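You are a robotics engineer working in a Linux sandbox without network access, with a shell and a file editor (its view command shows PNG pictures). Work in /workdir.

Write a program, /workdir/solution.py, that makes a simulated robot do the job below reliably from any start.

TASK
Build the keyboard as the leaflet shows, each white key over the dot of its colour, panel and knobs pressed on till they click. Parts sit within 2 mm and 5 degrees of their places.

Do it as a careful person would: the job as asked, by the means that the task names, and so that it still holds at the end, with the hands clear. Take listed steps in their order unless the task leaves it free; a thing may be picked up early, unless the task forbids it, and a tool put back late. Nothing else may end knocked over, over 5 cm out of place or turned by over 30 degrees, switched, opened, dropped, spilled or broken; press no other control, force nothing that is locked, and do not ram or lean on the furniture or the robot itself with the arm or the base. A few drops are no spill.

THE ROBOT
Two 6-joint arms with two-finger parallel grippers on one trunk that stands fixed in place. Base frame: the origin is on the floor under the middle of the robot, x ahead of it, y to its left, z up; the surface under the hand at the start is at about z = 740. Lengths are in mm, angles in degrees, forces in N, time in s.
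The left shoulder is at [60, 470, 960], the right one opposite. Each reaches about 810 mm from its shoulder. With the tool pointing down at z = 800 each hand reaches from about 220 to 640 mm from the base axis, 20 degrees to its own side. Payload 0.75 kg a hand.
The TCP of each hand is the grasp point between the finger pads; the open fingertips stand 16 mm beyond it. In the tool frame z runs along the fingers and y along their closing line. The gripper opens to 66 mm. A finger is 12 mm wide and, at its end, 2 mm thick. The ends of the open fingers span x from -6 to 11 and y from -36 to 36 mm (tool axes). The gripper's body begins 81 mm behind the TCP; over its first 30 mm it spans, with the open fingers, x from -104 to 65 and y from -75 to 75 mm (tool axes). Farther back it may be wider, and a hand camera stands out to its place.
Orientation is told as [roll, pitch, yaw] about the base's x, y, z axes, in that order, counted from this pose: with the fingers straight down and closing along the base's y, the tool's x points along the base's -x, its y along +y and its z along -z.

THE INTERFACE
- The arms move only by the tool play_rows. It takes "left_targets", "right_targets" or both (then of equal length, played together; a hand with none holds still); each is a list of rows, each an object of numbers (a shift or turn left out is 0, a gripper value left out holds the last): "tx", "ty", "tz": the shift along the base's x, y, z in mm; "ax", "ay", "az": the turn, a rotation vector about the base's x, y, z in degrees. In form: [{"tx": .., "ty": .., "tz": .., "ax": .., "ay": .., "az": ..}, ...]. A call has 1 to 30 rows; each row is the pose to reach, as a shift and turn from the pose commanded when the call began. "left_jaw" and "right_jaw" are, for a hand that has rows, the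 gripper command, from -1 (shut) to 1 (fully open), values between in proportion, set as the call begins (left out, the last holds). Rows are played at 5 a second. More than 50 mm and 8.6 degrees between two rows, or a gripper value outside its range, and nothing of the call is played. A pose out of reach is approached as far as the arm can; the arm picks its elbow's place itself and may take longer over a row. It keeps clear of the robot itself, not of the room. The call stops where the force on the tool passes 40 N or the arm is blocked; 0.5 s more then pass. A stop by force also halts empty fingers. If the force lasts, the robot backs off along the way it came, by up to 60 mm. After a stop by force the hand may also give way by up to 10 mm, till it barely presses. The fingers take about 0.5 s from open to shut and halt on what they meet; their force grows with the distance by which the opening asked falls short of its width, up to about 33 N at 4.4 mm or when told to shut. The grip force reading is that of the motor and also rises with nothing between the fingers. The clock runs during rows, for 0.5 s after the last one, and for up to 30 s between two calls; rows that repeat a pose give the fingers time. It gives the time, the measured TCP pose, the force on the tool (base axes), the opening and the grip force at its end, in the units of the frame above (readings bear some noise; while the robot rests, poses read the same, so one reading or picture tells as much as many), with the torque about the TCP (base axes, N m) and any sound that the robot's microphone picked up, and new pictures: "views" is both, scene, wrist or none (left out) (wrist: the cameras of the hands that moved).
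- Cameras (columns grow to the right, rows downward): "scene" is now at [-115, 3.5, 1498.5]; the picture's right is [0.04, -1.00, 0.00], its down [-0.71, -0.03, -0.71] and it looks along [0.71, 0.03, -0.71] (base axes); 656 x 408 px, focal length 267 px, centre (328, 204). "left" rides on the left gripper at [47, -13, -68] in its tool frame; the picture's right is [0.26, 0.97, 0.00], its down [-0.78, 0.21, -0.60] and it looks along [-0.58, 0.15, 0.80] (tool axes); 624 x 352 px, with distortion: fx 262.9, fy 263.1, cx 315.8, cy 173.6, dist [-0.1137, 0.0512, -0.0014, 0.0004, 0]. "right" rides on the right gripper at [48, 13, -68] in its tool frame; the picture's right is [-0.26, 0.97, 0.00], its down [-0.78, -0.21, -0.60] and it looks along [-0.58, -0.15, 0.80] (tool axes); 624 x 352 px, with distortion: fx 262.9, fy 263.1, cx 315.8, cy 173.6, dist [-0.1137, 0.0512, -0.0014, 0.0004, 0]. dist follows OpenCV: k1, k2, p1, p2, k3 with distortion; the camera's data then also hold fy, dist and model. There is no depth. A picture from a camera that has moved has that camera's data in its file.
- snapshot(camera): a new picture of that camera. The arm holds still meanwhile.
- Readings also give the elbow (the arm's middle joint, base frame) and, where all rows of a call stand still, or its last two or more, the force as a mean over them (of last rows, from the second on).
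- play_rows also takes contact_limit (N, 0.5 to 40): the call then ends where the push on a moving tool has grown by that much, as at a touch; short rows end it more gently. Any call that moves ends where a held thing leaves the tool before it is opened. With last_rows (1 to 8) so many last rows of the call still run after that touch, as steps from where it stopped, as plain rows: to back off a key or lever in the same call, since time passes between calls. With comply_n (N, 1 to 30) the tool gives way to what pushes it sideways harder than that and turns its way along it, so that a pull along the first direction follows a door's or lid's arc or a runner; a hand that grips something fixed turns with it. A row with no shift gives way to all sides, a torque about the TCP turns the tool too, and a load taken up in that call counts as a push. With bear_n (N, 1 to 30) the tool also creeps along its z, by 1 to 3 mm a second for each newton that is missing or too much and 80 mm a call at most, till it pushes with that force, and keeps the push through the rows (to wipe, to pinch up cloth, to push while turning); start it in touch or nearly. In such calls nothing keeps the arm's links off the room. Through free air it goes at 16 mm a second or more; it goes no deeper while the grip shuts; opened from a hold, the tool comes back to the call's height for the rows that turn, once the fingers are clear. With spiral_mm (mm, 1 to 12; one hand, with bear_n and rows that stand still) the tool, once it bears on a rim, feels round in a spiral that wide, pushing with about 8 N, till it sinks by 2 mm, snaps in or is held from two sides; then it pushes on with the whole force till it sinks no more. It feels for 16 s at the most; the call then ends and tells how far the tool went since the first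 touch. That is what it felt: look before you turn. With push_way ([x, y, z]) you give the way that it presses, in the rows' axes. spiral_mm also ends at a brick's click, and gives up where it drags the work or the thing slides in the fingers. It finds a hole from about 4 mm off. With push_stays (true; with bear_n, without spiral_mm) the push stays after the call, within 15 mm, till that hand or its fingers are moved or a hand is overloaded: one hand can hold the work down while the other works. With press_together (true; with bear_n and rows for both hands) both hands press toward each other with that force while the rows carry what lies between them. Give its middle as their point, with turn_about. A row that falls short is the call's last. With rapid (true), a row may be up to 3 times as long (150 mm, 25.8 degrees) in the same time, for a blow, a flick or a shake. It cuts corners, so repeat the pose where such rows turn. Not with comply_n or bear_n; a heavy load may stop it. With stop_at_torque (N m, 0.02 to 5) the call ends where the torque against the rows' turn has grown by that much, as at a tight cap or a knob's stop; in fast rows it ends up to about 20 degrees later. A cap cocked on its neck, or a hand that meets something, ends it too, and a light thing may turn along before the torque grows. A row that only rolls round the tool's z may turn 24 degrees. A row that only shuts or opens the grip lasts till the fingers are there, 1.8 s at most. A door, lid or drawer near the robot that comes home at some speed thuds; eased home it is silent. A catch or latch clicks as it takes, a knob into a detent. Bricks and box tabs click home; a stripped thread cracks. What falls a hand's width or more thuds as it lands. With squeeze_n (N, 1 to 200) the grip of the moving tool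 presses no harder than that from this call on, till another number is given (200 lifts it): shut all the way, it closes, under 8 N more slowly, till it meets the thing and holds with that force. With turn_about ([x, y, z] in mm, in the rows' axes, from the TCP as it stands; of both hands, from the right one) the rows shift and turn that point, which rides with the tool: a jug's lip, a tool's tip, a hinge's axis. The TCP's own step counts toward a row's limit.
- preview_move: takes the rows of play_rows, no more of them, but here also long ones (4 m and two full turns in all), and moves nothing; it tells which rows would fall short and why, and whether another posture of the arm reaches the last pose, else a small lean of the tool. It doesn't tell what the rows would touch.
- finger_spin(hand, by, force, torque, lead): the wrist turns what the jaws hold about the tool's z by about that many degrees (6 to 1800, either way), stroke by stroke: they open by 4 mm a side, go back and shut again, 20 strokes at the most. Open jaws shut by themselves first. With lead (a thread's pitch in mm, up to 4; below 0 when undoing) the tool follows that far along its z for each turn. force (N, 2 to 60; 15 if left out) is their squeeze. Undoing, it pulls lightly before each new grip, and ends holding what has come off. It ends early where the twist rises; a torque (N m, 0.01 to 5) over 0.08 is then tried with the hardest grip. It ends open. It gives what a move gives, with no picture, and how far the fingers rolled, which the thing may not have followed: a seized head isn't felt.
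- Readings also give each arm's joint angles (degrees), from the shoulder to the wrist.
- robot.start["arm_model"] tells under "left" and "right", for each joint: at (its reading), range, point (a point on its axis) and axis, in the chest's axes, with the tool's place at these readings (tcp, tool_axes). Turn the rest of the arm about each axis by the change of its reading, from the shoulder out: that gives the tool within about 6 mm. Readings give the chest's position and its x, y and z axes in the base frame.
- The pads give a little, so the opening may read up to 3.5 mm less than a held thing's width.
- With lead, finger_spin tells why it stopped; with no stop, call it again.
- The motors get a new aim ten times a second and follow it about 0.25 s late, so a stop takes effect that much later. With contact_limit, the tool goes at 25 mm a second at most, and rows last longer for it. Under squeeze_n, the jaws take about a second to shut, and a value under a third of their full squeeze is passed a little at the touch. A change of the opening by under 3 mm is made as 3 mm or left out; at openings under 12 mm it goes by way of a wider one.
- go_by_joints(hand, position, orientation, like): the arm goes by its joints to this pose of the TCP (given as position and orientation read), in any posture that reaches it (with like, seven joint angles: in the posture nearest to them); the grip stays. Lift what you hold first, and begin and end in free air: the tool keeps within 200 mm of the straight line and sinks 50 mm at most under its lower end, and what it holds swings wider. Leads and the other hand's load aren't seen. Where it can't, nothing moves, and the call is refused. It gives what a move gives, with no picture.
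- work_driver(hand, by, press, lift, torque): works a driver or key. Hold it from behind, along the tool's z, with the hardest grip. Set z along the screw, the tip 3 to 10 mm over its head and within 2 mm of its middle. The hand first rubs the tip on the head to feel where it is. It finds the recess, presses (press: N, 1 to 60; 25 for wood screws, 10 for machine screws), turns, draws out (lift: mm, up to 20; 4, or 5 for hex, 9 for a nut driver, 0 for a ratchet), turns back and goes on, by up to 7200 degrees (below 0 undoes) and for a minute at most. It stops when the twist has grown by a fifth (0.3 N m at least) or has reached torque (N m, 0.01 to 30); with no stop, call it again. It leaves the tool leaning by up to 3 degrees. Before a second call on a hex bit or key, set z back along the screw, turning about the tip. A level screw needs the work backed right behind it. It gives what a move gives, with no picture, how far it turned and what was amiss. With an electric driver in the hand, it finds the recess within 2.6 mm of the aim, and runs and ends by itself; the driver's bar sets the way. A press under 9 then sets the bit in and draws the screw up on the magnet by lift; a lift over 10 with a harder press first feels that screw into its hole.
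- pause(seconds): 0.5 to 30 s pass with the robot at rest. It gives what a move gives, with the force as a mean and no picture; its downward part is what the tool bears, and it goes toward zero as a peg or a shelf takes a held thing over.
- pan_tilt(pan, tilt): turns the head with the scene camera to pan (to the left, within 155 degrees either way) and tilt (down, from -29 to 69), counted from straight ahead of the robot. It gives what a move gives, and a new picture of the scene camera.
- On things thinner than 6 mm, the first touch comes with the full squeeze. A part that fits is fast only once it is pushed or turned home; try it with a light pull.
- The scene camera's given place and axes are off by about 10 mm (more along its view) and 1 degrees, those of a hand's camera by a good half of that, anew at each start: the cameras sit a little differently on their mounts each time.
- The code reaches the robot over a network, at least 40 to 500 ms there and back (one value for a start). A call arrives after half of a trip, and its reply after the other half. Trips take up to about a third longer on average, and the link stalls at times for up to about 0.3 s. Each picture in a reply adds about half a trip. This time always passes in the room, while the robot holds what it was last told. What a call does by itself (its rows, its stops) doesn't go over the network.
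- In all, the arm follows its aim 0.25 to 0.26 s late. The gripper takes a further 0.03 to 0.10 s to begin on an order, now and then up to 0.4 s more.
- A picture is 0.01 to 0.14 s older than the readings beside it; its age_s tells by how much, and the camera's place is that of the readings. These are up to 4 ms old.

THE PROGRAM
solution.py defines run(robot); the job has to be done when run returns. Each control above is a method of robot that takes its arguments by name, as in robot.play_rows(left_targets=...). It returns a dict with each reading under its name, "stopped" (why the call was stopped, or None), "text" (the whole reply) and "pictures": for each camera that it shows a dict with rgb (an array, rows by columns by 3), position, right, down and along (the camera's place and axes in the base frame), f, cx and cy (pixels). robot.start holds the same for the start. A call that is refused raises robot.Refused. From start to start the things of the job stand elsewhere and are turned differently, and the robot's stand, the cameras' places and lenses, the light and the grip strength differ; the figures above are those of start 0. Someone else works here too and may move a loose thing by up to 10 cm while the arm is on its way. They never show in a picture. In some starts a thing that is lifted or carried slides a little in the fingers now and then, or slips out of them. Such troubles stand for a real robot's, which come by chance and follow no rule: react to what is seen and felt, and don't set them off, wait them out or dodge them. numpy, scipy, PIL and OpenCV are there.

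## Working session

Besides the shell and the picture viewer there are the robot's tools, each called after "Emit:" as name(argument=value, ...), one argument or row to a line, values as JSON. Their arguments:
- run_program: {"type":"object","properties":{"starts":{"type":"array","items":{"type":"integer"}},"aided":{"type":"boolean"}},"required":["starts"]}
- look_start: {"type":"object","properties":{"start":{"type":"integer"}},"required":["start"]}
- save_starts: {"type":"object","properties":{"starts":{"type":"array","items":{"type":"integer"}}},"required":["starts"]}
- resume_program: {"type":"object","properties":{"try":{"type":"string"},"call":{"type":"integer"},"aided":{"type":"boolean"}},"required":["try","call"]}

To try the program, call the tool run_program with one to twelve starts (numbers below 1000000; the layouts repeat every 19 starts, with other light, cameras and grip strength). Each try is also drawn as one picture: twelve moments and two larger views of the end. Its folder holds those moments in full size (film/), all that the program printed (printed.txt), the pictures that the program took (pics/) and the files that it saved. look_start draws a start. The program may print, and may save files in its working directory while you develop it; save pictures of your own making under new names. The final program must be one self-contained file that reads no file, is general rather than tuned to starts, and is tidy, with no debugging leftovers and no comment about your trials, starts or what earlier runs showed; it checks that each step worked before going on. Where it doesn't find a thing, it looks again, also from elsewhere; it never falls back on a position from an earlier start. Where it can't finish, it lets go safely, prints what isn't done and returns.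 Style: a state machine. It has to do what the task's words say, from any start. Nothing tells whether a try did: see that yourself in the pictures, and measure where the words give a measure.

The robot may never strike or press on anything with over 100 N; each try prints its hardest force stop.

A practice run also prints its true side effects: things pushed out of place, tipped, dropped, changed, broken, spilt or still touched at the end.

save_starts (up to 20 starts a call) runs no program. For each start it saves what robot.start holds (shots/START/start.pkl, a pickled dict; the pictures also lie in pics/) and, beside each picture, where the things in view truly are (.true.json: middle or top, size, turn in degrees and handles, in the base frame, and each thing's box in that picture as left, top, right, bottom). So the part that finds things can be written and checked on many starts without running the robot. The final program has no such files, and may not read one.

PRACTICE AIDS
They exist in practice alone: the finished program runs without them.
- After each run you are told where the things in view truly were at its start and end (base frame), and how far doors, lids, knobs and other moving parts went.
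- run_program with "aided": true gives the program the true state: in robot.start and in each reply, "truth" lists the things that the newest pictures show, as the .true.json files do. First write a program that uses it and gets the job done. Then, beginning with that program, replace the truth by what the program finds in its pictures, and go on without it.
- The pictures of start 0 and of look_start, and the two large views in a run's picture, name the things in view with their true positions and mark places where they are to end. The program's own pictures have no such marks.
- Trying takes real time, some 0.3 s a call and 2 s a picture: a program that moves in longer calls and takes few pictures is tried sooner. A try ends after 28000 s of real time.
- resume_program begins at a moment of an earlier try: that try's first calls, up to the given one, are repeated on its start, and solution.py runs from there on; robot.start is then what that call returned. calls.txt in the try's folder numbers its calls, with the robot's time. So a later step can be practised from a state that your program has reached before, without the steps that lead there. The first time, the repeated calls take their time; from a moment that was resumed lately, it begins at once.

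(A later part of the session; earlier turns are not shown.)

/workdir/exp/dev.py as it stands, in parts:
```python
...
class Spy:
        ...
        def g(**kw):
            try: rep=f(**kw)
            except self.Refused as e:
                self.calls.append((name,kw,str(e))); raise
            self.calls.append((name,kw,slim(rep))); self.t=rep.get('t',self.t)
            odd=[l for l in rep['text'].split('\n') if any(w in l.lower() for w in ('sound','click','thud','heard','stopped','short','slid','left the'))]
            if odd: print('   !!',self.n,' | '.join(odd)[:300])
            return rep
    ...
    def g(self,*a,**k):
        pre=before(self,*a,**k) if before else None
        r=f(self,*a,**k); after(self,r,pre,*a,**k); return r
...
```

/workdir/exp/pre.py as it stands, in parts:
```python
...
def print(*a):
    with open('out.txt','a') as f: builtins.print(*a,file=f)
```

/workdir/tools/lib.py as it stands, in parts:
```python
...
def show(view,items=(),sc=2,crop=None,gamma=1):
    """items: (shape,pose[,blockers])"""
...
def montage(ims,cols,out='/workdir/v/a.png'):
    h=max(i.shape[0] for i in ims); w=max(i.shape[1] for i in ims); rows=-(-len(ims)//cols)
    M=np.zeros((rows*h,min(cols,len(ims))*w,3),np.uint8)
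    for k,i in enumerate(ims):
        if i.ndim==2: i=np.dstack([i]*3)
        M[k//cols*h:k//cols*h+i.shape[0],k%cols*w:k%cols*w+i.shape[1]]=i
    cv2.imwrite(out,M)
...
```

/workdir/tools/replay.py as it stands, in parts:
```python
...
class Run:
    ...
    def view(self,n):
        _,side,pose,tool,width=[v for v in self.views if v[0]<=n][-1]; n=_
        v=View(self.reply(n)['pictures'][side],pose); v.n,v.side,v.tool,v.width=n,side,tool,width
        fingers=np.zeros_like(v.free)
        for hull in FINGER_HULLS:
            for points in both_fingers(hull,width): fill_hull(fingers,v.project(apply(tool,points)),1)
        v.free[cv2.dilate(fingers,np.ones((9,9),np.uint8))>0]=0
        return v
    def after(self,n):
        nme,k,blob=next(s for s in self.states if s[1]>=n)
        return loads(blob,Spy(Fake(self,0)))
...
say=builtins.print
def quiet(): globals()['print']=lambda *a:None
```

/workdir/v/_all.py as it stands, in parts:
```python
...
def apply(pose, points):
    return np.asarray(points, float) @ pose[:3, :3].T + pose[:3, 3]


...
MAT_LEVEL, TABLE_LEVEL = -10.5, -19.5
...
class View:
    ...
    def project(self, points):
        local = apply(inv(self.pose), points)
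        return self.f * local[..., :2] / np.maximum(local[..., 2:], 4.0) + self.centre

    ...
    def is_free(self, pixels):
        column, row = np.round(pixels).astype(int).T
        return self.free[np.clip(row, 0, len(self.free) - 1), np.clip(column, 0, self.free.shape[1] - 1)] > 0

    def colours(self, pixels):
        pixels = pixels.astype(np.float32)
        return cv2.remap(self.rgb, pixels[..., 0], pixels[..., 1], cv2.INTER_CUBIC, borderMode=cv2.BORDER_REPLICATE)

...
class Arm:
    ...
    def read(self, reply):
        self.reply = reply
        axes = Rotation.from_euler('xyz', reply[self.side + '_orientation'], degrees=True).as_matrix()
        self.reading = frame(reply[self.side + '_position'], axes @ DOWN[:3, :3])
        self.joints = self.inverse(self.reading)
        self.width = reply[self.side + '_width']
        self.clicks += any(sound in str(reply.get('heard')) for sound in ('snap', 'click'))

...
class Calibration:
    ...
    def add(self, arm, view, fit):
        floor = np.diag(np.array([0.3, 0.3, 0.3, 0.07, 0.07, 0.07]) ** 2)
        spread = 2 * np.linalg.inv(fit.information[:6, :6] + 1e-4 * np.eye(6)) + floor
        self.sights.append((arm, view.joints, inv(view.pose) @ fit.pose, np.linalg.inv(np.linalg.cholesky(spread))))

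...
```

```bash
cd /workdir && cat src/30_views.py; cat tools/replay.py
```

```text
# ---------------------------------------------------------------- pictures and model fitting

GLARE, GLARE_SPREAD = 0.2, 0.5


class View:
    """An undistorted picture, its camera's pose and the pixels that the fingers leave free."""

    def __init__(self, picture, pose):
        self.pose, self.f = pose, picture['f']
        rgb = picture['rgb'].astype(np.float32)
        height, width = rgb.shape[:2]
        self.centre = np.array([picture['cx'], picture['cy']], float)
        self.free = np.ones((height, width), np.uint8)
        if 'dist' in picture:
            lens = np.array([[self.f, 0, picture['cx']], [0, picture['fy'], picture['cy']], [0, 0, 1]])
            self.centre += (20, 12)
            plain = np.array([[self.f, 0, self.centre[0]], [0, self.f, self.centre[1]], [0, 0, 1]])
            maps = cv2.initUndistortRectifyMap(lens, np.array(picture['dist'], float), None, plain,
                                               (width + 40, height + 24), cv2.CV_32FC1)
            rgb = cv2.remap(rgb, *maps, cv2.INTER_CUBIC, borderMode=cv2.BORDER_REPLICATE)
            self.free = cv2.remap(self.free, *maps, cv2.INTER_NEAREST)
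        self.rgb = rgb
        self.free = cv2.erode(self.free, np.ones((5, 5), np.uint8), borderValue=0)
        self.inside = self.free.copy()

    def project(self, points):
        local = apply(inv(self.pose), points)
        return self.f * local[..., :2] / np.maximum(local[..., 2:], 4.0) + self.centre

    def ground(self, pixels, height):
        """Where the rays through these pixels meet a level plane."""
        pixels = np.asarray(pixels, float)
        rays = ((pixels - self.centre) / self.f) @ self.pose[:3, :2].T + self.pose[:3, 2]
        return self.pose[:3, 3] + rays * (height - self.pose[2, 3]) / np.minimum(rays[..., 2:], -0.05)

    def is_free(self, pixels):
        column, row = np.round(pixels).astype(int).T
        return self.free[np.clip(row, 0, len(self.free) - 1), np.clip(column, 0, self.free.shape[1] - 1)] > 0

    def colours(self, pixels):
        pixels = pixels.astype(np.float32)
        return cv2.remap(self.rgb, pixels[..., 0], pixels[..., 1], cv2.INTER_CUBIC, borderMode=cv2.BORDER_REPLICATE)

    def paint(self, canvas, shape, pose, value=1, origin=(0, 0), top_only=False):
        for solid in shape.solids:
            corners = solid.corners
            if top_only:
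                face = np.argmax(solid.normals @ pose[2, :3])
                corners = corners[corners @ solid.normals[face] > solid.offsets[face] - 0.1]
            fill_hull(canvas, self.project(apply(pose, corners)) - origin, value)
        return canvas

    def visible(self, shape, pose, blockers=()):
        """The shape's edge samples in sight, and for each the way in space toward its brighter side."""
        eye = apply(inv(pose), self.pose[:3, 3])
        rows = shape.samples
        pixels = self.project(apply(pose, rows[:, :3]))
        rays = eye - rows[:, :3]
        rays /= norm(rays)[:, None]
        facing = np.stack([(rows[:, 6:9] * rays).sum(1), (rows[:, 9:12] * rays).sum(1)], 1)
        outline = facing.min(1) <= 0
        keep = np.where(rows[:, 12] > 0, outline & (facing.max(1) > 0), facing.max(1) > 0.12)
        keep &= self.is_free(pixels) & (np.abs((rows[:, 3:6] * rays).sum(1)) < 0.97)
        rows, facing, outline = rows[keep], facing[keep], outline[keep]
        keep = np.ones(len(rows), bool)
        for other, other_pose in [(shape, pose), *blockers]:
            into = inv(other_pose) @ pose
            if other.solids and len(rows):
                keep &= ~other.hides(apply(into, rows[:, :3]), apply(into, eye))
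        rows, facing, outline = rows[keep], facing[keep], outline[keep]
        first, second = rows[:, 6:9], rows[:, 9:12]
        brighter = np.zeros((len(rows), 3))
        if shape.tone < 0:
            brighter = (first + second) * (outline | (facing.min(1) < 0.12))[:, None]
        elif shape.tone > 0:
            up = pose[2, :3]
            for top, side, seen in ((first, second, facing[:, 0]), (second, first, facing[:, 1])):
                brighter -= side * ((top @ up > 0.8) & (side @ up < 0.5) & (seen > 0))[:, None]
        marks = (first == second).all(1)
        brighter[marks] = shape.tone * np.cross(rows[:, 3:6], first)[marks]
        return rows[:, :3], rows[:, 3:6], brighter

    def edges(self, shape, pose, window, blockers=()):
        """Looks for the shape's edges within a window: points, pixels found, normals, and weights with polarities."""
        points, tangents, brighter = self.visible(shape, pose, blockers)
        if not len(points):
            return points, np.zeros((0, 2)), np.zeros((0, 2)), np.zeros(0)
        pixels = self.project(apply(pose, points))
        along = self.project(apply(pose, points + 0.2 * tangents)) - pixels
        along /= norm(along)[:, None] + 1e-9
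        across = along[:, ::-1] * (-1, 1)
        polarity = np.sign(((self.project(apply(pose, points + 0.2 * brighter)) - pixels) * across).sum(1))
        polarity *= norm(brighter) > 0
        steps = np.arange(-window - 1.5, window + 1.51, 0.5)
        track = pixels[:, None] + steps[:, None] * across[:, None]
        profile = sum(self.colours(track + k * along[:, None]) for k in (-1, 0, 1)) / 3
        slope, light_slope = (np.where(polarity[:, None] == 0, norm(change), polarity[:, None] * change.sum(2) / 3 ** 0.5)
                              for change in (level[:, 2:] - level[:, :-2] for level in (profile, profile ** 2)))
        steps, index = steps[1:-1], np.arange(len(points))
        peak = slope[:, 2:-2] * (slope[:, 2:-2] >= np.maximum(slope[:, 1:-3], slope[:, 3:-1]))
        best = np.argmax(peak * np.exp(-0.5 * (steps[2:-2] / window) ** 2), 1)
        weight = np.clip((peak[index, best] - 5) / 15, 0, 1)
        best += 1 + np.argmax([light_slope[index, best + k] for k in (1, 2, 3)], 0)
        before, top, after = (light_slope[index, best + k] for k in (-1, 0, 1))
        offset = steps[best] + np.clip(0.25 * (before - after) / np.minimum(before - 2 * top + after, -1e-6), -0.4, 0.4)
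        worth = np.where((polarity == 0) & (shape.tone != 0), 0.3, 1)
        return points, pixels + (offset + GLARE * polarity)[:, None] * across, across, np.c_[weight * worth, worth, polarity]


def fill_hull(canvas, pixels, value):
    hull = cv2.convexHull(np.round(np.clip(pixels, -3e3, 3e3) * 16).astype(np.int32))
    cv2.fillConvexPoly(canvas, hull, value, cv2.LINE_8, 4)


class Fit:
    """A shape's pose fitted to the edges in some views, held loosely to a guess.

    Each sight is (view, shape, blockers). `spread` gives the guess's uncertainty in the shape's own frame.
    `share` is the part of the expected edges that was found in place and `count` their number; `ends` is
    that part among the edges that fix the shape lengthwise or sideways, whichever is less.
    """

    def __init__(self, sights, guess, spread, windows=(6, 4, 2.5, 2), start=None):
        self.pose = guess if start is None else start
        self.share, self.count, self.ends, self.information = 0.0, 0, 0.0, np.zeros((7, 7))
        hold, self.glare = 1 / np.r_[spread, GLARE_SPREAD] ** 2, 0.0
        for window in windows:
            found = [(view, *view.edges(shape, self.pose, window, blockers)) for view, shape, blockers in sights]
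            found = [item for item in found if len(item[1])]
            if not found:
                return
            weight, worth, polarity = np.concatenate([item[4] for item in found]).T
            for _ in range(4):
                error, slopes = (np.concatenate(part) for part in zip(*(self.misfit(*item[:4]) for item in found)))
                error, slopes = error - self.glare * polarity, np.c_[slopes, -polarity]
                trust = weight / (1 + (3 * error / window) ** 2) * 16 / window ** 2
                self.information = slopes.T @ (slopes * trust[:, None])
                pull = slopes.T @ (trust * error) + hold * np.r_[untwist(inv(guess) @ self.pose), self.glare]
                step = np.linalg.solve(self.information + np.diag(hold), pull)
                self.pose, self.glare = self.pose @ twist(-step), self.glare - step[6]
        weight = weight * np.exp(-0.5 * (error / 0.7) ** 2)
        bearing = slopes[:, :2] ** 2 / (slopes[:, :3] ** 2).sum(1, keepdims=True)
        self.count = weight.sum()
        self.share, self.ends = self.count / worth.sum(), (weight @ bearing / (worth @ bearing + 0.5)).min()

    @property
    def merit(self):
        return self.share * (self.ends + 0.5) * self.count ** 0.3

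    def misfit(self, view, points, pixels, across):
        into = inv(view.pose) @ self.pose
        local = apply(into, points)
        depth = np.maximum(local[:, 2:], 4.0)
        flat = local[:, :2] / depth
        error = ((view.f * flat + view.centre - pixels) * across).sum(1)
        slope = (view.f / depth * np.c_[across, -(across * flat).sum(1)]) @ into[:3, :3]
        return error, np.c_[slope, np.radians(np.cross(points, slope))]


def match(view, evidence, layers, poses, reach, margin=2, top_only=False):
    """Slides each pose's painted outline over a map of evidence: (score, moved pose), the best first."""
    results, shape = [], layers[0][0]
    for pose in poses:
        pixels = view.project(apply(pose, shape.corners))
        low, high = np.floor(pixels.min(0)).astype(int) - margin, np.ceil(pixels.max(0)).astype(int) + margin
        if (high - low).max() > 900:
            continue
        stamp = np.zeros((high - low)[::-1], np.float32)
        for layer, value in layers:
            view.paint(stamp, layer, pose, value, low, top_only)
        window = cv2.warpAffine(evidence, np.float32([[1, 0, reach - low[0]], [0, 1, reach - low[1]]]),
                                tuple(int(n) for n in high - low + 2 * reach), flags=cv2.INTER_NEAREST)
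        _, score, _, place = cv2.minMaxLoc(cv2.matchTemplate(window, stamp, cv2.TM_CCORR))
        middle = apply(pose, shape.middle)
        moved = view.ground(view.project(middle) + np.array(place) - reach, middle[2])
        results.append((score, shift(*(moved - middle)) @ pose))
    return sorted(results, key=lambda result: -result[0])


def best_fit(sights, guess, spread, scatter, tries, windows=(5, 3, 2, 2)):
    """The best of several fits that begin scattered about the guess."""
    random, middle = np.random.default_rng(0), shift(*sights[0][1].middle)
    starts = [guess @ middle @ twist(random.normal(size=6) * scatter * bool(k)) @ inv(middle) for k in range(tries)]
    return max((Fit(sights, guess, spread, windows, start) for start in starts), key=lambda fit: fit.merit)


"""Offline replay: R=Run('runs/014_start0'); b,name=R.state(k); getattr(b,name)()"""
from lib import *
import builtins
exec(compile(open('/workdir/exp/dev.py').read(),'/workdir/exp/dev.py','exec'))
class Refused(Exception): pass
class End(Exception): pass
class Fake:
    replay=1; Refused=Refused
    def __init__(self,run,n): self.run,self.k=run,n; self.start=run.reply(n)
    def __getattr__(self,name):
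        def g(**kw):
            self.k+=1
            if self.k>=len(self.run.calls) or self.run.calls[self.k][0]!=name: raise End()
            if isinstance(self.run.calls[self.k][2],str): raise Refused(self.run.calls[self.k][2])
            return self.run.reply(self.k)
        return g
class Run:
    def __init__(self,d):
        self.d=d if d[0]=='/' else '/workdir/runs/'+d; self.__dict__.update(pickle.load(open(self.d+'/log.pkl','rb')))
        self.files={}
        for c in ('left','right','scene'):
            ns=[n for n,x in enumerate(self.calls) if not isinstance(x[2],str) and c in x[2]['pictures']]
            fs=sorted(glob.glob(self.d+'/pics/*_%s.png'%c),key=lambda f:int(os.path.basename(f).split('_')[0]))
            if len(ns)!=len(fs): builtins.print('pictures',c,len(ns),len(fs))
            self.files.update({(n,c):f for n,f in zip(ns,fs)})
    def reply(self,n):
        r=dict(self.calls[n][2]); r['pictures']={c:dict(p,rgb=cv2.imread(self.files[n,c])[...,::-1].copy()) for c,p in r['pictures'].items() if (n,c) in self.files}
        return r
    def state(self,call,name=None):
        nme,n,blob=[s for s in self.states if s[1]<=call and (name is None or s[0]==name)][-1]
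        spy=SPY[0]=Spy(Fake(self,n)); spy.calls=self.calls[:n+1]
        return loads(blob,spy),nme
    def view(self,n):
        _,side,pose,tool,width=[v for v in self.views if v[0]<=n][-1]; n=_
        v=View(self.reply(n)['pictures'][side],pose); v.n,v.side,v.tool,v.width=n,side,tool,width
        fingers=np.zeros_like(v.free)
        for hull in FINGER_HULLS:
            for points in both_fingers(hull,width): fill_hull(fingers,v.project(apply(tool,points)),1)
        v.free[cv2.dilate(fingers,np.ones((9,9),np.uint8))>0]=0
        return v
    def after(self,n):
        nme,k,blob=next(s for s in self.states if s[1]>=n)
        return loads(blob,Spy(Fake(self,0)))
    def pic(self,n,sc=1.0,case=True,things=False,gamma=.8,crop=None,fingers=False):
        v=self.view(n); b=self.after(n); a=b.arms[v.side=='right']; items=[]
        if a.load is not None: items.append((a.load.shape,v.tool@a.load.held))
        if case and b.bench is not None:
            c=b.case if b.case is not None else b.bench.case; sur=b.bench.surroundings(c)
            items+= [(s,p,[x for x in sur if x[0] is not s]+items[:a.load is not None]) for s,p in sur]
        if things: items+=[(t.shape,t.pose) for t in b.bench.things]
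        if fingers: v.free=v.inside; items.append((FingerOutline(v.width),v.tool))
        im=show(v,items,sc=sc,gamma=gamma,crop=crop); cv2.putText(im,str(n),(5,18),0,.6,(0,255,0),2); return im
say=builtins.print
def quiet(): globals()['print']=lambda *a:None
```

View /workdir/v/a.png

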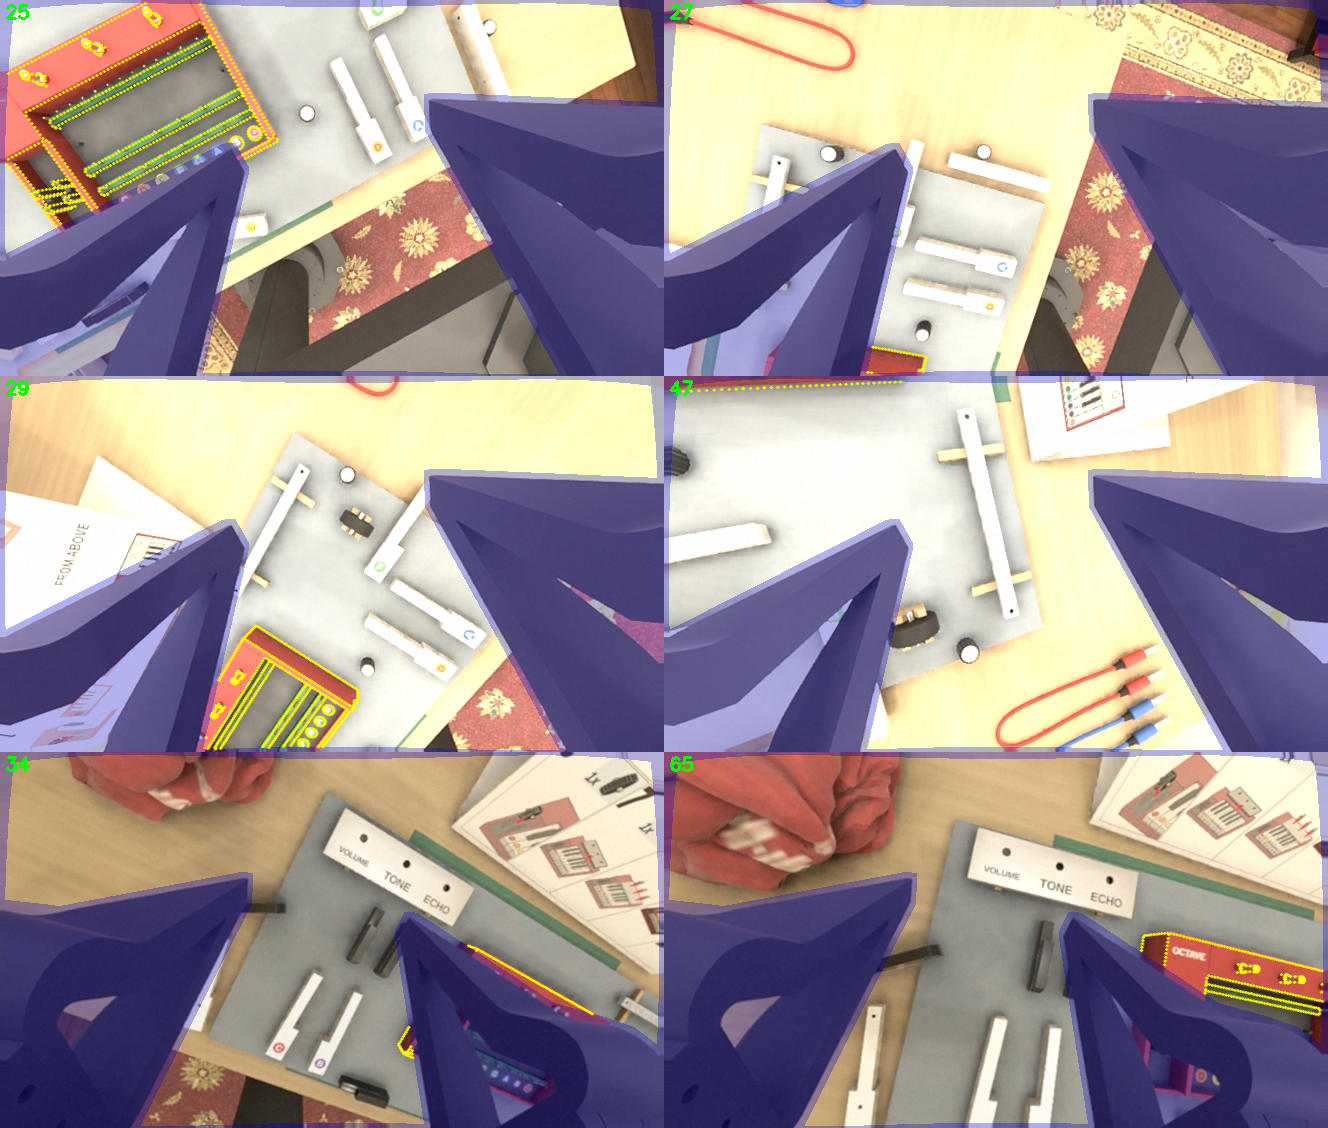

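```bash
cd /workdir/tools && cat lib.py | head -60; cat > expo.py <<'E'
from replay import *
import re
quiet()
seen={}
for d in sorted(glob.glob('/workdir/runs/*_start*'),reverse=True):
    s=int(d.split('start')[-1])
    if s in seen or not os.path.exists(d+'/log.pkl'): continue
    try: R=Run(d)
    except Exception as e: continue
    if not hasattr(R,'views') or len(R.views)<25 or not R.states or R.states[0][0]!='calibrate': continue
    try: b=R.after(30)
    except Exception as e: continue
    if b.bench is None: continue
    out={'left':[],'right':[]}
    for n,side,*_ in R.views[:34]:
        try: v=R.view(n)
        except Exception: continue
        pts=np.array([(x,y,MAT_LEVEL) for x in range(-100,200,15) for y in list(range(-330,-120,15))+list(range(190,400,15))])
        px=v.project(apply(b.bench.mat,pts)); ok=v.is_free(px)
        if ok.sum()>40:
            c=v.colours(px[None,ok])[0]; out[side].append(np.r_[np.percentile(c[:,1],[50,85,99])])
    seen[s]=1
    say(s,*[(k,np.round(np.median(x,0)).astype(int).tolist(),int(np.min(x,0)[0]),int(np.max(x,0)[0])) for k,x in out.items() if x])
E
python3 expo.py 2>&1 | grep -v ^pictures
```

```text
import glob,pickle,sys,os,time,json
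_src=''.join(open(f).read() for f in sorted(glob.glob('/workdir/src/*.py')) if os.path.basename(f)<os.environ.get('UPTO','99'))
open('/workdir/v/_all.py','w').write(_src)
exec(compile(_src,'/workdir/v/_all.py','exec'))
np.set_printoptions(linewidth=200,suppress=True,precision=2)
def show(view,items=(),sc=2,crop=None,gamma=1):
    """items: (shape,pose[,blockers])"""
    im=np.clip(view.rgb,0,255); im=(255*(im/255)**gamma).astype(np.uint8)
    im=np.ascontiguousarray(im[...,::-1]); im[view.free==0]=im[view.free==0]*.7+[60,0,0]
    im=cv2.resize(im,None,fx=sc,fy=sc,interpolation=cv2.INTER_CUBIC)
    for it in items:
        p,_,b=view.visible(*it)
        for q,bb in zip(view.project(apply(it[1],p)),b):
            cv2.circle(im,tuple(np.round(((q+.5)*sc-.5)*16).astype(int)),14,(0,0,255) if bb.any() else (0,255,255),-1,cv2.LINE_AA,4)
    if crop is not None:
        l,t,r,b=[int(max(0,c*sc)) for c in crop]; im=im[t:b,l:r]
    return im
def montage(ims,cols,out='/workdir/v/a.png'):
    h=max(i.shape[0] for i in ims); w=max(i.shape[1] for i in ims); rows=-(-len(ims)//cols)
    M=np.zeros((rows*h,min(cols,len(ims))*w,3),np.uint8)
    for k,i in enumerate(ims):
        if i.ndim==2: i=np.dstack([i]*3)
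        M[k//cols*h:k//cols*h+i.shape[0],k%cols*w:k%cols*w+i.shape[1]]=i
    cv2.imwrite(out,M)
def plot(t,y,title='',size=(560,250)):
    w,h=size; im=np.full((h,w,3),255,np.uint8); y=np.asarray(y,float).reshape(len(t),-1); t=np.asarray(t,float)
    lo,hi=y.min(),y.max(); X=lambda v:(40+(v-t.min())/(np.ptp(t)+1e-9)*(w-50)); Y=lambda v:(h-15-(v-lo)/(hi-lo+1e-9)*(h-35))
    st=10**np.floor(np.log10((hi-lo)/2+1e-9)); st*= 5 if (hi-lo)/st>15 else 2 if (hi-lo)/st>8 else 1
    for g in np.arange(np.ceil(lo/st),hi/st+.01)*st:
        cv2.line(im,(40,int(Y(g))),(w,int(Y(g))),(200,200,200)); cv2.putText(im,'%g'%round(g,4),(2,int(Y(g))+4),0,.35,(0,0,0))
    for k,c in zip(range(y.shape[1]),[(0,0,220),(0,160,0),(220,0,0),(0,160,220),(200,0,200),(90,90,90)]*3):
        p=np.c_[X(t),Y(y[:,k])].astype(np.int32); cv2.polylines(im,[p],False,c,1,cv2.LINE_AA)
        for q in p: cv2.circle(im,tuple(q),2,c,-1)
    cv2.putText(im,title,(50,12),0,.45,(0,0,0)); return im
189 ('left', [139, 171, 258], 132, 154) ('right', [135, 161, 255], 89, 156)
188 ('left', [132, 150, 255], 87, 145) ('right', [133, 156, 254], 111, 153)
187 ('left', [145, 186, 255], 85, 152) ('right', [126, 160, 234], 109, 140)
186 ('left', [144, 165, 255], 133, 156) ('right', [151, 174, 255], 128, 166)
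185 ('left', [141, 166, 247], 74, 168) ('right', [159, 172, 255], 128, 171)
184 ('left', [124, 144, 241], 89, 135) ('right', [234, 254, 256], 195, 252)
183 ('left', [136, 186, 251], 102, 158) ('right', [135, 166, 240], 105, 151)
182 ('left', [117, 154, 245], 92, 136) ('right', [127, 144, 248], 112, 135)
181 ('left', [117, 156, 237], 104, 135) ('right', [144, 167, 256], 114, 156)
180 ('left', [126, 169, 255], 73, 176) ('right', [140, 156, 255], 113, 162)
179 ('left', [134, 191, 250], 99, 156) ('right', [143, 157, 251], 114, 152)
178 ('left', [120, 186, 239], 105, 135) ('right', [134, 152, 241], 112, 149)
177 ('left', [133, 168, 241], 112, 165) ('right', [154, 189, 255], 121, 163)
176 ('left', [134, 188, 248], 95, 145) ('right', [138, 188, 254], 123, 149)
175 ('left', [105, 135, 232], 64, 125) ('right', [109, 142, 231], 101, 122)
174 ('left', [138, 168, 256], 90, 154) ('right', [139, 155, 247], 119, 153)
173 ('left', [137, 221, 256], 105, 147) ('right', [133, 150, 252], 110, 147)
172 ('left', [124, 144, 254], 94, 136) ('right', [122, 134, 242], 109, 131)
171 ('left', [129, 149, 255], 86, 140) ('right', [127, 153, 255], 97, 141)
132 ('left', [126, 165, 255], 93, 140) ('right', [127, 157, 245], 103, 145)
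126 ('left', [138, 176, 248], 110, 162) ('right', [141, 170, 252], 125, 155)
125 ('left', [142, 205, 257], 127, 162) ('right', [138, 156, 257], 127, 160)
122 ('left', [148, 191, 255], 113, 180) ('right', [156, 179, 255], 137, 167)
120 ('left', [134, 166, 256], 104, 151) ('right', [136, 167, 255], 115, 152)
117 ('left', [119, 142, 251], 93, 136) ('right', [106, 118, 210], 89, 111)
74 ('left', [143, 172, 255], 112, 159) ('right', [138, 153, 253], 116, 153)
55 ('left', [119, 140, 254], 99, 133) ('right', [111, 129, 225], 95, 125)
36 ('left', [149, 170, 245], 129, 176) ('right', [149, 174, 255], 134, 173)
17 ('left', [115, 139, 239], 82, 127) ('right', [123, 140, 246], 107, 130)
170 ('left', [137, 168, 255], 106, 156) ('right', [138, 158, 256], 107, 147)
169 ('left', [142, 166, 246], 106, 163) ('right', [148, 169, 251], 125, 159)
166 ('left', [154, 189, 256], 85, 195) ('right', [150, 165, 244], 117, 164)
165 ('left', [152, 184, 256], 101, 174) ('right', [152, 170, 255], 131, 173)
164 ('left', [124, 187, 252], 95, 163) ('right', [160, 196, 257], 122, 169)
161 ('left', [119, 149, 249], 66, 130) ('right', [124, 138, 235], 97, 137)
160 ('left', [128, 199, 255], 101, 157) ('right', [152, 168, 256], 107, 167)
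158 ('left', [136, 164, 235], 104, 145) ('right', [153, 179, 256], 124, 168)
157 ('left', [139, 172, 255], 80, 154) ('right', [120, 156, 242], 103, 140)
152 ('left', [140, 168, 256], 123, 152) ('right', [137, 153, 255], 122, 151)
149 ('left', [131, 169, 255], 80, 152) ('right', [104, 139, 200], 75, 115)
148 ('left', [127, 159, 255], 105, 154) ('right', [128, 147, 254], 108, 139)
144 ('left', [119, 154, 244], 96, 143) ('right', [145, 168, 255], 125, 172)
143 ('left', [127, 177, 255], 98, 136) ('right', [140, 157, 255], 125, 151)
140 ('left', [132, 187, 253], 115, 157) ('right', [143, 170, 248], 135, 158)
136 ('left', [141, 181, 256], 118, 169) ('right', [146, 159, 255], 105, 164)
135 ('left', [156, 241, 259], 129, 179) ('right', [147, 166, 248], 118, 159)
134 ('left', [133, 153, 246], 75, 146) ('right', [125, 140, 229], 112, 140)
3 ('left', [141, 164, 255], 117, 159) ('right', [143, 155, 251], 104, 165)
11 ('left', [145, 176, 255], 118, 171) ('right', [147, 175, 255], 123, 162)
1 ('left', [130, 148, 237], 92, 156) ('right', [134, 144, 237], 108, 157)
4 ('left', [134, 158, 254], 113, 150) ('right', [139, 158, 251], 120, 151)
97 ('left', [120, 210, 257], 112, 156) ('right', [119, 135, 246], 108, 130)
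96 ('left', [125, 151, 248], 72, 151) ('right', [121, 132, 233], 93, 134)
108 ('left', [158, 176, 257], 122, 174) ('right', [136, 156, 249], 129, 158)
107 ('left', [158, 225, 255], 115, 181) ('right', [151, 197, 254], 120, 168)
104 ('left', [114, 134, 246], 67, 132) ('right', [154, 170, 255], 117, 165)
103 ('left', [143, 186, 252], 114, 168) ('right', [151, 175, 248], 122, 166)
101 ('left', [129, 152, 248], 112, 141) ('right', [133, 158, 255], 120, 153)
100 ('left', [135, 169, 255], 97, 143) ('right', [129, 161, 237], 107, 142)
Traceback (most recent call last):
  File "/workdir/tools/expo.py", line 19, in <module>
    px=v.project(apply(b.bench.mat,pts)); ok=v.is_free(px)
                       ^^^^^^^^^^^
AttributeError: 'Bench' object has no attribute 'mat'
```

```bash
cd /workdir/tools && cat > /tmp/e2.py <<'E'
import sys; sys.path.insert(0,'/workdir/tools')
from replay import *
quiet()
R=Run('030_start184'); b=R.after(30)
for n,side,*_ in R.views:
    if side!='right': continue
    v=R.view(n)
    pts=np.array([(x,y,MAT_LEVEL) for x in range(-100,200,15) for y in list(range(-330,-120,15))+list(range(190,400,15))])
    px=v.project(apply(b.bench.mat,pts)); ok=v.is_free(px)
    say(n, np.round(np.median(v.colours(px[None,ok])[0],0)) if ok.sum()>20 else None, 'mean',np.round(v.rgb.mean()), end=' | ')
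say()
ims=[]
for s in (184,185,186):
    for c in ('left','right'):
        im=cv2.imread('/workdir/runs/030_start%d/pics/000_%s.png'%(s,c)); say(s,c,im.mean(),np.median(im),np.percentile(im,[90,99])); ims.append(cv2.resize(im,None,fx=.6,fy=.6))
montage(ims,2)
say(open('/workdir/runs/030_start184/pics/000_right.json').read())
E
python3 /tmp/e2.py
```

```text
14 [217. 215. 201.] mean 161.0 | 15 [240. 240. 223.] mean 163.0 | 16 [219. 217. 202.] mean 147.0 | 17 [253. 252. 238.] mean 155.0 | 18 [251. 250. 235.] mean 149.0 | 19 [253. 250. 237.] mean 150.0 | 20 [238. 236. 221.] mean 153.0 | 21 None mean 127.0 | 23 [203. 195. 185.] mean 140.0 | 24 [240. 237. 222.] mean 140.0 | 25 [222. 220. 208.] mean 131.0 | 26 [237. 237. 223.] mean 145.0 | 27 [231. 230. 216.] mean 161.0 | 28 [237. 235. 220.] mean 171.0 | 29 [231. 230. 216.] mean 173.0 | 30 [232. 230. 215.] mean 172.0 | 31 [235. 234. 220.] mean 170.0 | 32 [230. 228. 215.] mean 165.0 | 44 [200. 199. 186.] mean 147.0 | 45 [254. 253. 239.] mean 180.0 | 47 [241. 239. 225.] mean 182.0 | 48 [240. 238. 223.] mean 173.0 | 49 [253. 252. 236.] mean 180.0 | 53 [220. 218. 204.] mean 159.0 | 54 [243. 240. 225.] mean 173.0 | 55 [240. 239. 223.] mean 143.0 | 56 [244. 241. 227.] mean 160.0 | 57 [239. 237. 223.] mean 155.0 | 58 [229. 228. 213.] mean 174.0 | 59 [240. 238. 224.] mean 186.0 | 60 [229. 229. 215.] mean 173.0 | 61 [237. 236. 220.] mean 172.0 | 62 None mean 161.0 | 63 [232. 230. 215.] mean 167.0 | 71 [254. 254. 248.] mean 146.0 | 72 [234. 230. 217.] mean 164.0 | 73 [233. 232. 215.] mean 153.0 | 74 [197. 198. 184.] mean 127.0 | 75 None mean 135.0 | 80 [231. 230. 215.] mean 179.0 | 81 [234. 231. 216.] mean 181.0 | 82 [237. 236. 225.] mean 142.0 | 88 [230. 227. 212.] mean 145.0 | 89 [231. 231. 215.] mean 169.0 | 90 [235. 232. 218.] mean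 166.0 | 91 [237. 237. 219.] mean 171.0 | 92 [244. 244. 229.] mean 168.0 | 93 [240. 238. 223.] mean 174.0 | 94 [228. 225. 210.] mean 167.0 | 95 [247. 246. 232.] mean 172.0 | 
184 left 101.92358682983684 96.0 [187. 247.]
184 right 157.6609044167638 170.0 [255. 255.]
185 left 122.80315626214063 131.0 [212. 255.]
185 right 111.2794106934732 113.0 [211. 255.]
186 left 113.72340745192308 116.0 [204. 254.]
186 right 109.42470073329449 114.0 [204. 252.]
{"position": [313.3, -378.1, 1145.3], "right": [0.2559, 0.9667, -0.006], "down": [0.7817, -0.2033, 0.5897], "along": [0.5688, -0.1556, -0.8076], "f": 262.9, "cx": 315.8, "cy": 173.6, "fy": 263.1, "dist": [-0.1137, 0.0512, -0.0014, 0.0004, 0], "model": "radial", "age_s": 0.096}
```

View /workdir/v/a.png

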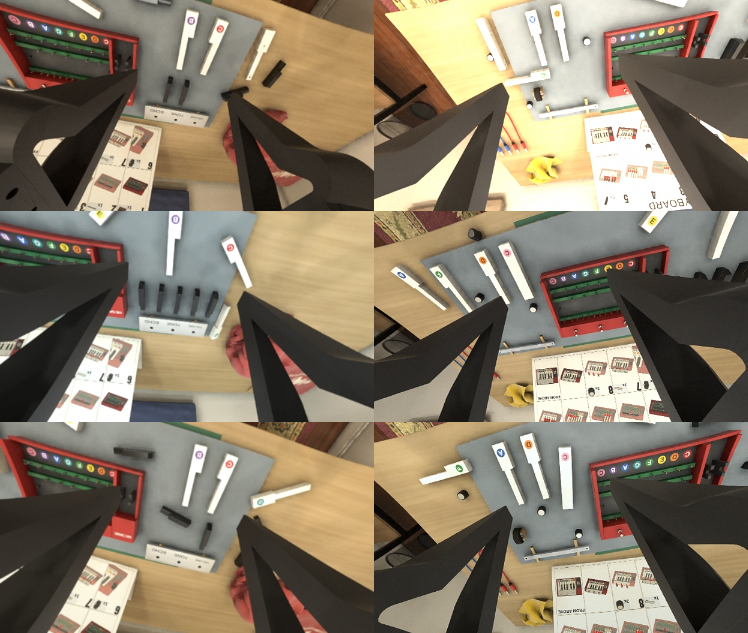

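Emit:
save_starts(
  starts=[1000,1001,1002,1003,1004,1005,1006,1007,1008,1009,1010,1011,1012,1013,1014,1015,1016,1017,1018,1019],
)

```text
shots/1000: start.pkl, pics/000_scene.true.json, pics/000_right.true.json, pics/000_left.true.json
shots/1001: start.pkl, pics/000_scene.true.json, pics/000_right.true.json, pics/000_left.true.json
shots/1002: start.pkl, pics/000_scene.true.json, pics/000_right.true.json, pics/000_left.true.json
shots/1003: start.pkl, pics/000_scene.true.json, pics/000_right.true.json, pics/000_left.true.json
shots/1004: start.pkl, pics/000_scene.true.json, pics/000_right.true.json, pics/000_left.true.json
shots/1005: start.pkl, pics/000_scene.true.json, pics/000_right.true.json, pics/000_left.true.json
shots/1006: start.pkl, pics/000_scene.true.json, pics/000_right.true.json, pics/000_left.true.json
shots/1007: start.pkl, pics/000_scene.true.json, pics/000_right.true.json, pics/000_left.true.json
shots/1008: start.pkl, pics/000_scene.true.json, pics/000_right.true.json, pics/000_left.true.json
shots/1009: start.pkl, pics/000_scene.true.json, pics/000_right.true.json, pics/000_left.true.json
shots/1010: start.pkl, pics/000_scene.true.json, pics/000_right.true.json, pics/000_left.true.json
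shots/1011: start.pkl, pics/000_scene.true.json, pics/000_right.true.json, pics/000_left.true.json
shots/1012: start.pkl, pics/000_scene.true.json, pics/000_right.true.json, pics/000_left.true.json
shots/1013: start.pkl, pics/000_scene.true.json, pics/000_right.true.json, pics/000_left.true.json
shots/1014: start.pkl, pics/000_scene.true.json, pics/000_right.true.json, pics/000_left.true.json
shots/1015: start.pkl, pics/000_scene.true.json, pics/000_right.true.json, pics/000_left.true.json
shots/1016: start.pkl, pics/000_scene.true.json, pics/000_right.true.json, pics/000_left.true.json
shots/1017: start.pkl, pics/000_scene.true.json, pics/000_right.true.json, pics/000_left.true.json
shots/1018: start.pkl, pics/000_scene.true.json, pics/000_right.true.json, pics/000_left.true.json
shots/1019: start.pkl, pics/000_scene.true.json, pics/000_right.true.json, pics/000_left.true.json
```

```bash
cd /workdir; ls shots | wc -l; du -sh shots runs; df -h . | tail -1
```

```text
47
144M	shots
5.1G	runs
/dev/vda        252G  6.8G   75G   9% /
```

Emit:
save_starts(
  starts=[1020,1021,1022,1023,1024,1025,1026,1027,1028,1029,1030,1031,1032,1033,1034,1035,1036,1037,1038,1039],
)

```text
shots/1020: start.pkl, pics/000_scene.true.json, pics/000_right.true.json, pics/000_left.true.json
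shots/1021: start.pkl, pics/000_scene.true.json, pics/000_right.true.json, pics/000_left.true.json
shots/1022: start.pkl, pics/000_scene.true.json, pics/000_right.true.json, pics/000_left.true.json
shots/1023: start.pkl, pics/000_scene.true.json, pics/000_right.true.json, pics/000_left.true.json
shots/1024: start.pkl, pics/000_scene.true.json, pics/000_right.true.json, pics/000_left.true.json
shots/1025: start.pkl, pics/000_scene.true.json, pics/000_right.true.json, pics/000_left.true.json
shots/1026: start.pkl, pics/000_scene.true.json, pics/000_right.true.json, pics/000_left.true.json
shots/1027: start.pkl, pics/000_scene.true.json, pics/000_right.true.json, pics/000_left.true.json
shots/1028: start.pkl, pics/000_scene.true.json, pics/000_right.true.json, pics/000_left.true.json
shots/1029: start.pkl, pics/000_scene.true.json, pics/000_right.true.json, pics/000_left.true.json
shots/1030: start.pkl, pics/000_scene.true.json, pics/000_right.true.json, pics/000_left.true.json
shots/1031: start.pkl, pics/000_scene.true.json, pics/000_right.true.json, pics/000_left.true.json
shots/1032: start.pkl, pics/000_scene.true.json, pics/000_right.true.json, pics/000_left.true.json
shots/1033: start.pkl, pics/000_scene.true.json, pics/000_right.true.json, pics/000_left.true.json
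shots/1034: start.pkl, pics/000_scene.true.json, pics/000_right.true.json, pics/000_left.true.json
shots/1035: start.pkl, pics/000_scene.true.json, pics/000_right.true.json, pics/000_left.true.json
shots/1036: start.pkl, pics/000_scene.true.json, pics/000_right.true.json, pics/000_left.true.json
shots/1037: start.pkl, pics/000_scene.true.json, pics/000_right.true.json, pics/000_left.true.json
shots/1038: start.pkl, pics/000_scene.true.json, pics/000_right.true.json, pics/000_left.true.json
shots/1039: start.pkl, pics/000_scene.true.json, pics/000_right.true.json, pics/000_left.true.json
```

Emit:
save_starts(
  starts=[1040,1041,1042,1043,1044,1045,1046,1047,1048,1049,1050,1051,1052,1053,1054,1055,1056,1057,1058,1059],
)

```text
shots/1040: start.pkl, pics/000_scene.true.json, pics/000_right.true.json, pics/000_left.true.json
shots/1041: start.pkl, pics/000_scene.true.json, pics/000_right.true.json, pics/000_left.true.json
shots/1042: start.pkl, pics/000_scene.true.json, pics/000_right.true.json, pics/000_left.true.json
shots/1043: start.pkl, pics/000_scene.true.json, pics/000_right.true.json, pics/000_left.true.json
shots/1044: start.pkl, pics/000_scene.true.json, pics/000_right.true.json, pics/000_left.true.json
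shots/1045: start.pkl, pics/000_scene.true.json, pics/000_right.true.json, pics/000_left.true.json
shots/1046: start.pkl, pics/000_scene.true.json, pics/000_right.true.json, pics/000_left.true.json
shots/1047: start.pkl, pics/000_scene.true.json, pics/000_right.true.json, pics/000_left.true.json
shots/1048: start.pkl, pics/000_scene.true.json, pics/000_right.true.json, pics/000_left.true.json
shots/1049: start.pkl, pics/000_scene.true.json, pics/000_right.true.json, pics/000_left.true.json
shots/1050: start.pkl, pics/000_scene.true.json, pics/000_right.true.json, pics/000_left.true.json
shots/1051: start.pkl, pics/000_scene.true.json, pics/000_right.true.json, pics/000_left.true.json
shots/1052: start.pkl, pics/000_scene.true.json, pics/000_right.true.json, pics/000_left.true.json
shots/1053: start.pkl, pics/000_scene.true.json, pics/000_right.true.json, pics/000_left.true.json
shots/1054: start.pkl, pics/000_scene.true.json, pics/000_right.true.json, pics/000_left.true.json
shots/1055: start.pkl, pics/000_scene.true.json, pics/000_right.true.json, pics/000_left.true.json
shots/1056: start.pkl, pics/000_scene.true.json, pics/000_right.true.json, pics/000_left.true.json
shots/1057: start.pkl, pics/000_scene.true.json, pics/000_right.true.json, pics/000_left.true.json
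shots/1058: start.pkl, pics/000_scene.true.json, pics/000_right.true.json, pics/000_left.true.json
shots/1059: start.pkl, pics/000_scene.true.json, pics/000_right.true.json, pics/000_left.true.json
```

```bash
cd /workdir; cat > tools/expo2.py <<'E'
import glob,cv2,numpy as np,os
rows=[]
seen=set()
for d in sorted(glob.glob('/workdir/shots/*'))+sorted(glob.glob('/workdir/runs/*_start*')):
    s=d.split('start')[-1].split('/')[-1]
    if s in seen or not s.isdigit(): continue
    ok=False
    for c in ('left','right','scene'):
        f=d+'/pics/000_%s.png'%c
        if not os.path.exists(f): continue
        im=cv2.imread(f); g=im[...,1]; ok=True
        rows.append((c,int(s),g.mean(),np.percentile(g,75),(g>250).mean()))
    if ok: seen.add(s)
print(len(seen))
for c in ('left','right','scene'):
    r=sorted([x for x in rows if x[0]==c],key=lambda x:x[2])
    print(c,' '.join('%d:%.0f/%.0f/%.2f'%x[1:] for x in r[:5]),'...',' '.join('%d:%.0f/%.0f/%.2f'%x[1:] for x in r[-8:]))
E
python3 tools/expo2.py
```

```text
135
left 17:83/121/0.00 6:83/118/0.00 1049:84/122/0.00 9:85/123/0.00 12:87/123/0.00 ... 185:125/178/0.05 108:126/173/0.09 36:126/181/0.05 1014:129/177/0.06 122:132/185/0.08 136:133/186/0.07 166:135/191/0.06 1020:139/202/0.10
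right 9:84/121/0.00 1017:85/125/0.00 149:85/128/0.00 117:86/119/0.00 1057:86/125/0.00 ... 1012:118/168/0.09 104:119/170/0.07 144:124/176/0.08 1056:124/182/0.09 1014:125/177/0.06 160:125/176/0.09 1030:127/188/0.08 184:162/252/0.26
scene 117:83/119/0.00 1049:83/109/0.00 17:84/122/0.00 1056:85/123/0.00 175:86/124/0.00 ... 1023:136/189/0.04 107:138/196/0.03 1059:139/190/0.02 15:139/197/0.03 100:143/198/0.04 1014:144/200/0.04 1041:146/204/0.05 1009:160/225/0.12
```

```bash
cd /workdir/tools && cat > /tmp/e3.py <<'E'
import sys; sys.path.insert(0,'/workdir/tools')
from replay import *
quiet()
R=Run('030_start184'); b=R.after(30)
ims=[]
for n in (25,29,45,47):
    v=R.view(n); im=show(v,[],sc=1,gamma=2.2); ims.append(im)
    lo=v.rgb.min(2); ims.append(np.uint8(np.clip((lo-150)/105*255,0,255)))
montage(ims,2)
E
python3 /tmp/e3.py; cat ../src/25_parts.py
```

```text
# ---------------------------------------------------------------- the kit
# The case's frame lies on its floor in the middle of the row of dots, x to the back, y to the left.
# Each part's frame has the same axes when the part is in its place.

MAT_Z = 749.0
MAT_LEVEL, TABLE_LEVEL = -10.5, -19.5
MAT = box(-113, 222, -348, 393, TABLE_LEVEL, MAT_LEVEL)
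TABLE = box(-150, 290, -565, 600, -99, 99)
RAIL_Z = 9.6
PIN_Z = 21.9
DECK_Z = 27.1
FRONT_PINS = [(3.5 - i) * 23.5 for i in range(8)]
REAR_PINS = [86.95, 58.75, 30.55, 16.79, -10.07, -36.93, -63.79, -82.25]
BLACK_PINS = [72.85, 44.65, 3.36, -23.5, -50.36]
SHAFTS = [60.0, 0.0, -60.0]

CASE_WALLS = [box(-20.5, -15.7, -102.7, 148.8, 0, 11.4), box(-15.7, 148.7, -102.7, -95.8, 0, 27.1),
              box(-15.7, 84.1, 143.5, 148.8, 0, 15.0), box(-15.7, 84.1, 95.7, 101.7, 0, 23.3),
              box(84.1, 148.7, 95.7, 148.8, 0, 27.1), box(113.4, 148.7, -95.8, 95.7, 0, DECK_Z)]
CASE_BASE = box(-20.5, 148.7, -102.7, 148.8, -10.5, 0)
CASE = Shape([CASE_BASE] + CASE_WALLS
             + [box(x - 3.9, x + 3.9, -93.9, 93.9, 0, RAIL_Z) for x in (20, 44, 102)]
             + [box(x0, x1, y - 2.5, y + 2.5, 0, 28.5) for x0, x1 in ((21.5, 28.2), (39.2, 45.9)) for y in (111.3, 133.3)]
             + [cylinder(128, y, radius, DECK_Z, top, count=12) for y in SHAFTS for radius, top in ((4.5, 35), (3, 47.3))],
             [ring(0, y, 0, 7.4) for y in FRONT_PINS], step=4.0)
CASE_HULL = Shape([box(-20.5, 148.7, -102.7, 148.8, -10.5, 11.4), box(-15.7, 148.7, -102.7, 101.7, 11.4, DECK_Z),
                   box(20, 148.7, 101.7, 148.8, 11.4, DECK_Z)], step=50)
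CASE_LAYERS = [(Shape([CASE_BASE]), -1), (Shape(CASE_WALLS), 1)]


def white_key(offset, tail):
    return Shape([box(-34, 13.7, -11, 11, 0, 15.7), box(13.7, 91, offset - tail / 2, offset + tail / 2, 0, 15.7)],
                 [ring(-18.1, 0, 15.7, 7.45), ring(0, 0, 0, 1.9, -1), ring(82, offset, 0, 1.9, -1)], tone=1)


WHITE_KEYS = [white_key(rear - front, tail) for front, rear, tail in zip(FRONT_PINS, REAR_PINS, [12.6] * 3 + [11.95] * 4 + [22])]
BLACK_KEY = Shape([box(-9, 67, -5.9, 5.9, 0, 15.8),
                   Solid(rectangle(-8.8, 44.7, -5.75, 5.75), 15.8, 26.8, roof=rectangle(-3.1, 44.7, -5.3, 5.3))], step=2.0)
STRIP = Shape([box(-6.9, 6.9, -92, 92, 0, 5.9)], [ring(0, y, 5.9, 2.2) for y in (-86, 86)])
STRIP_CLOSE_UP = Shape(STRIP.solids, [ring(0, y, 5.9, 2.2) for y in (-86, 86)] + [ring(0, 12.75 * k, 8.55, 2.7) for k in range(-6, 7)])
PANEL = Shape([box(-36.7, 17.3, -93.4, 93.4, 0, 7.7)], [ring(0, y, 7.7, 4.6) for y in SHAFTS], tone=1)
KNOB = Shape([cylinder(0, 0, 9.6, 0, 15.6)], [ring(0, 0, 16.4, 7.2)], tone=-1, step=2.0)
WHEEL = Shape([cylinder(0, 0, 19.8, -6.7, 6.7, turn('x', 90), 32), cylinder(0, 0, 3, -14, 14, turn('x', 90), 12)], tone=-1)
```

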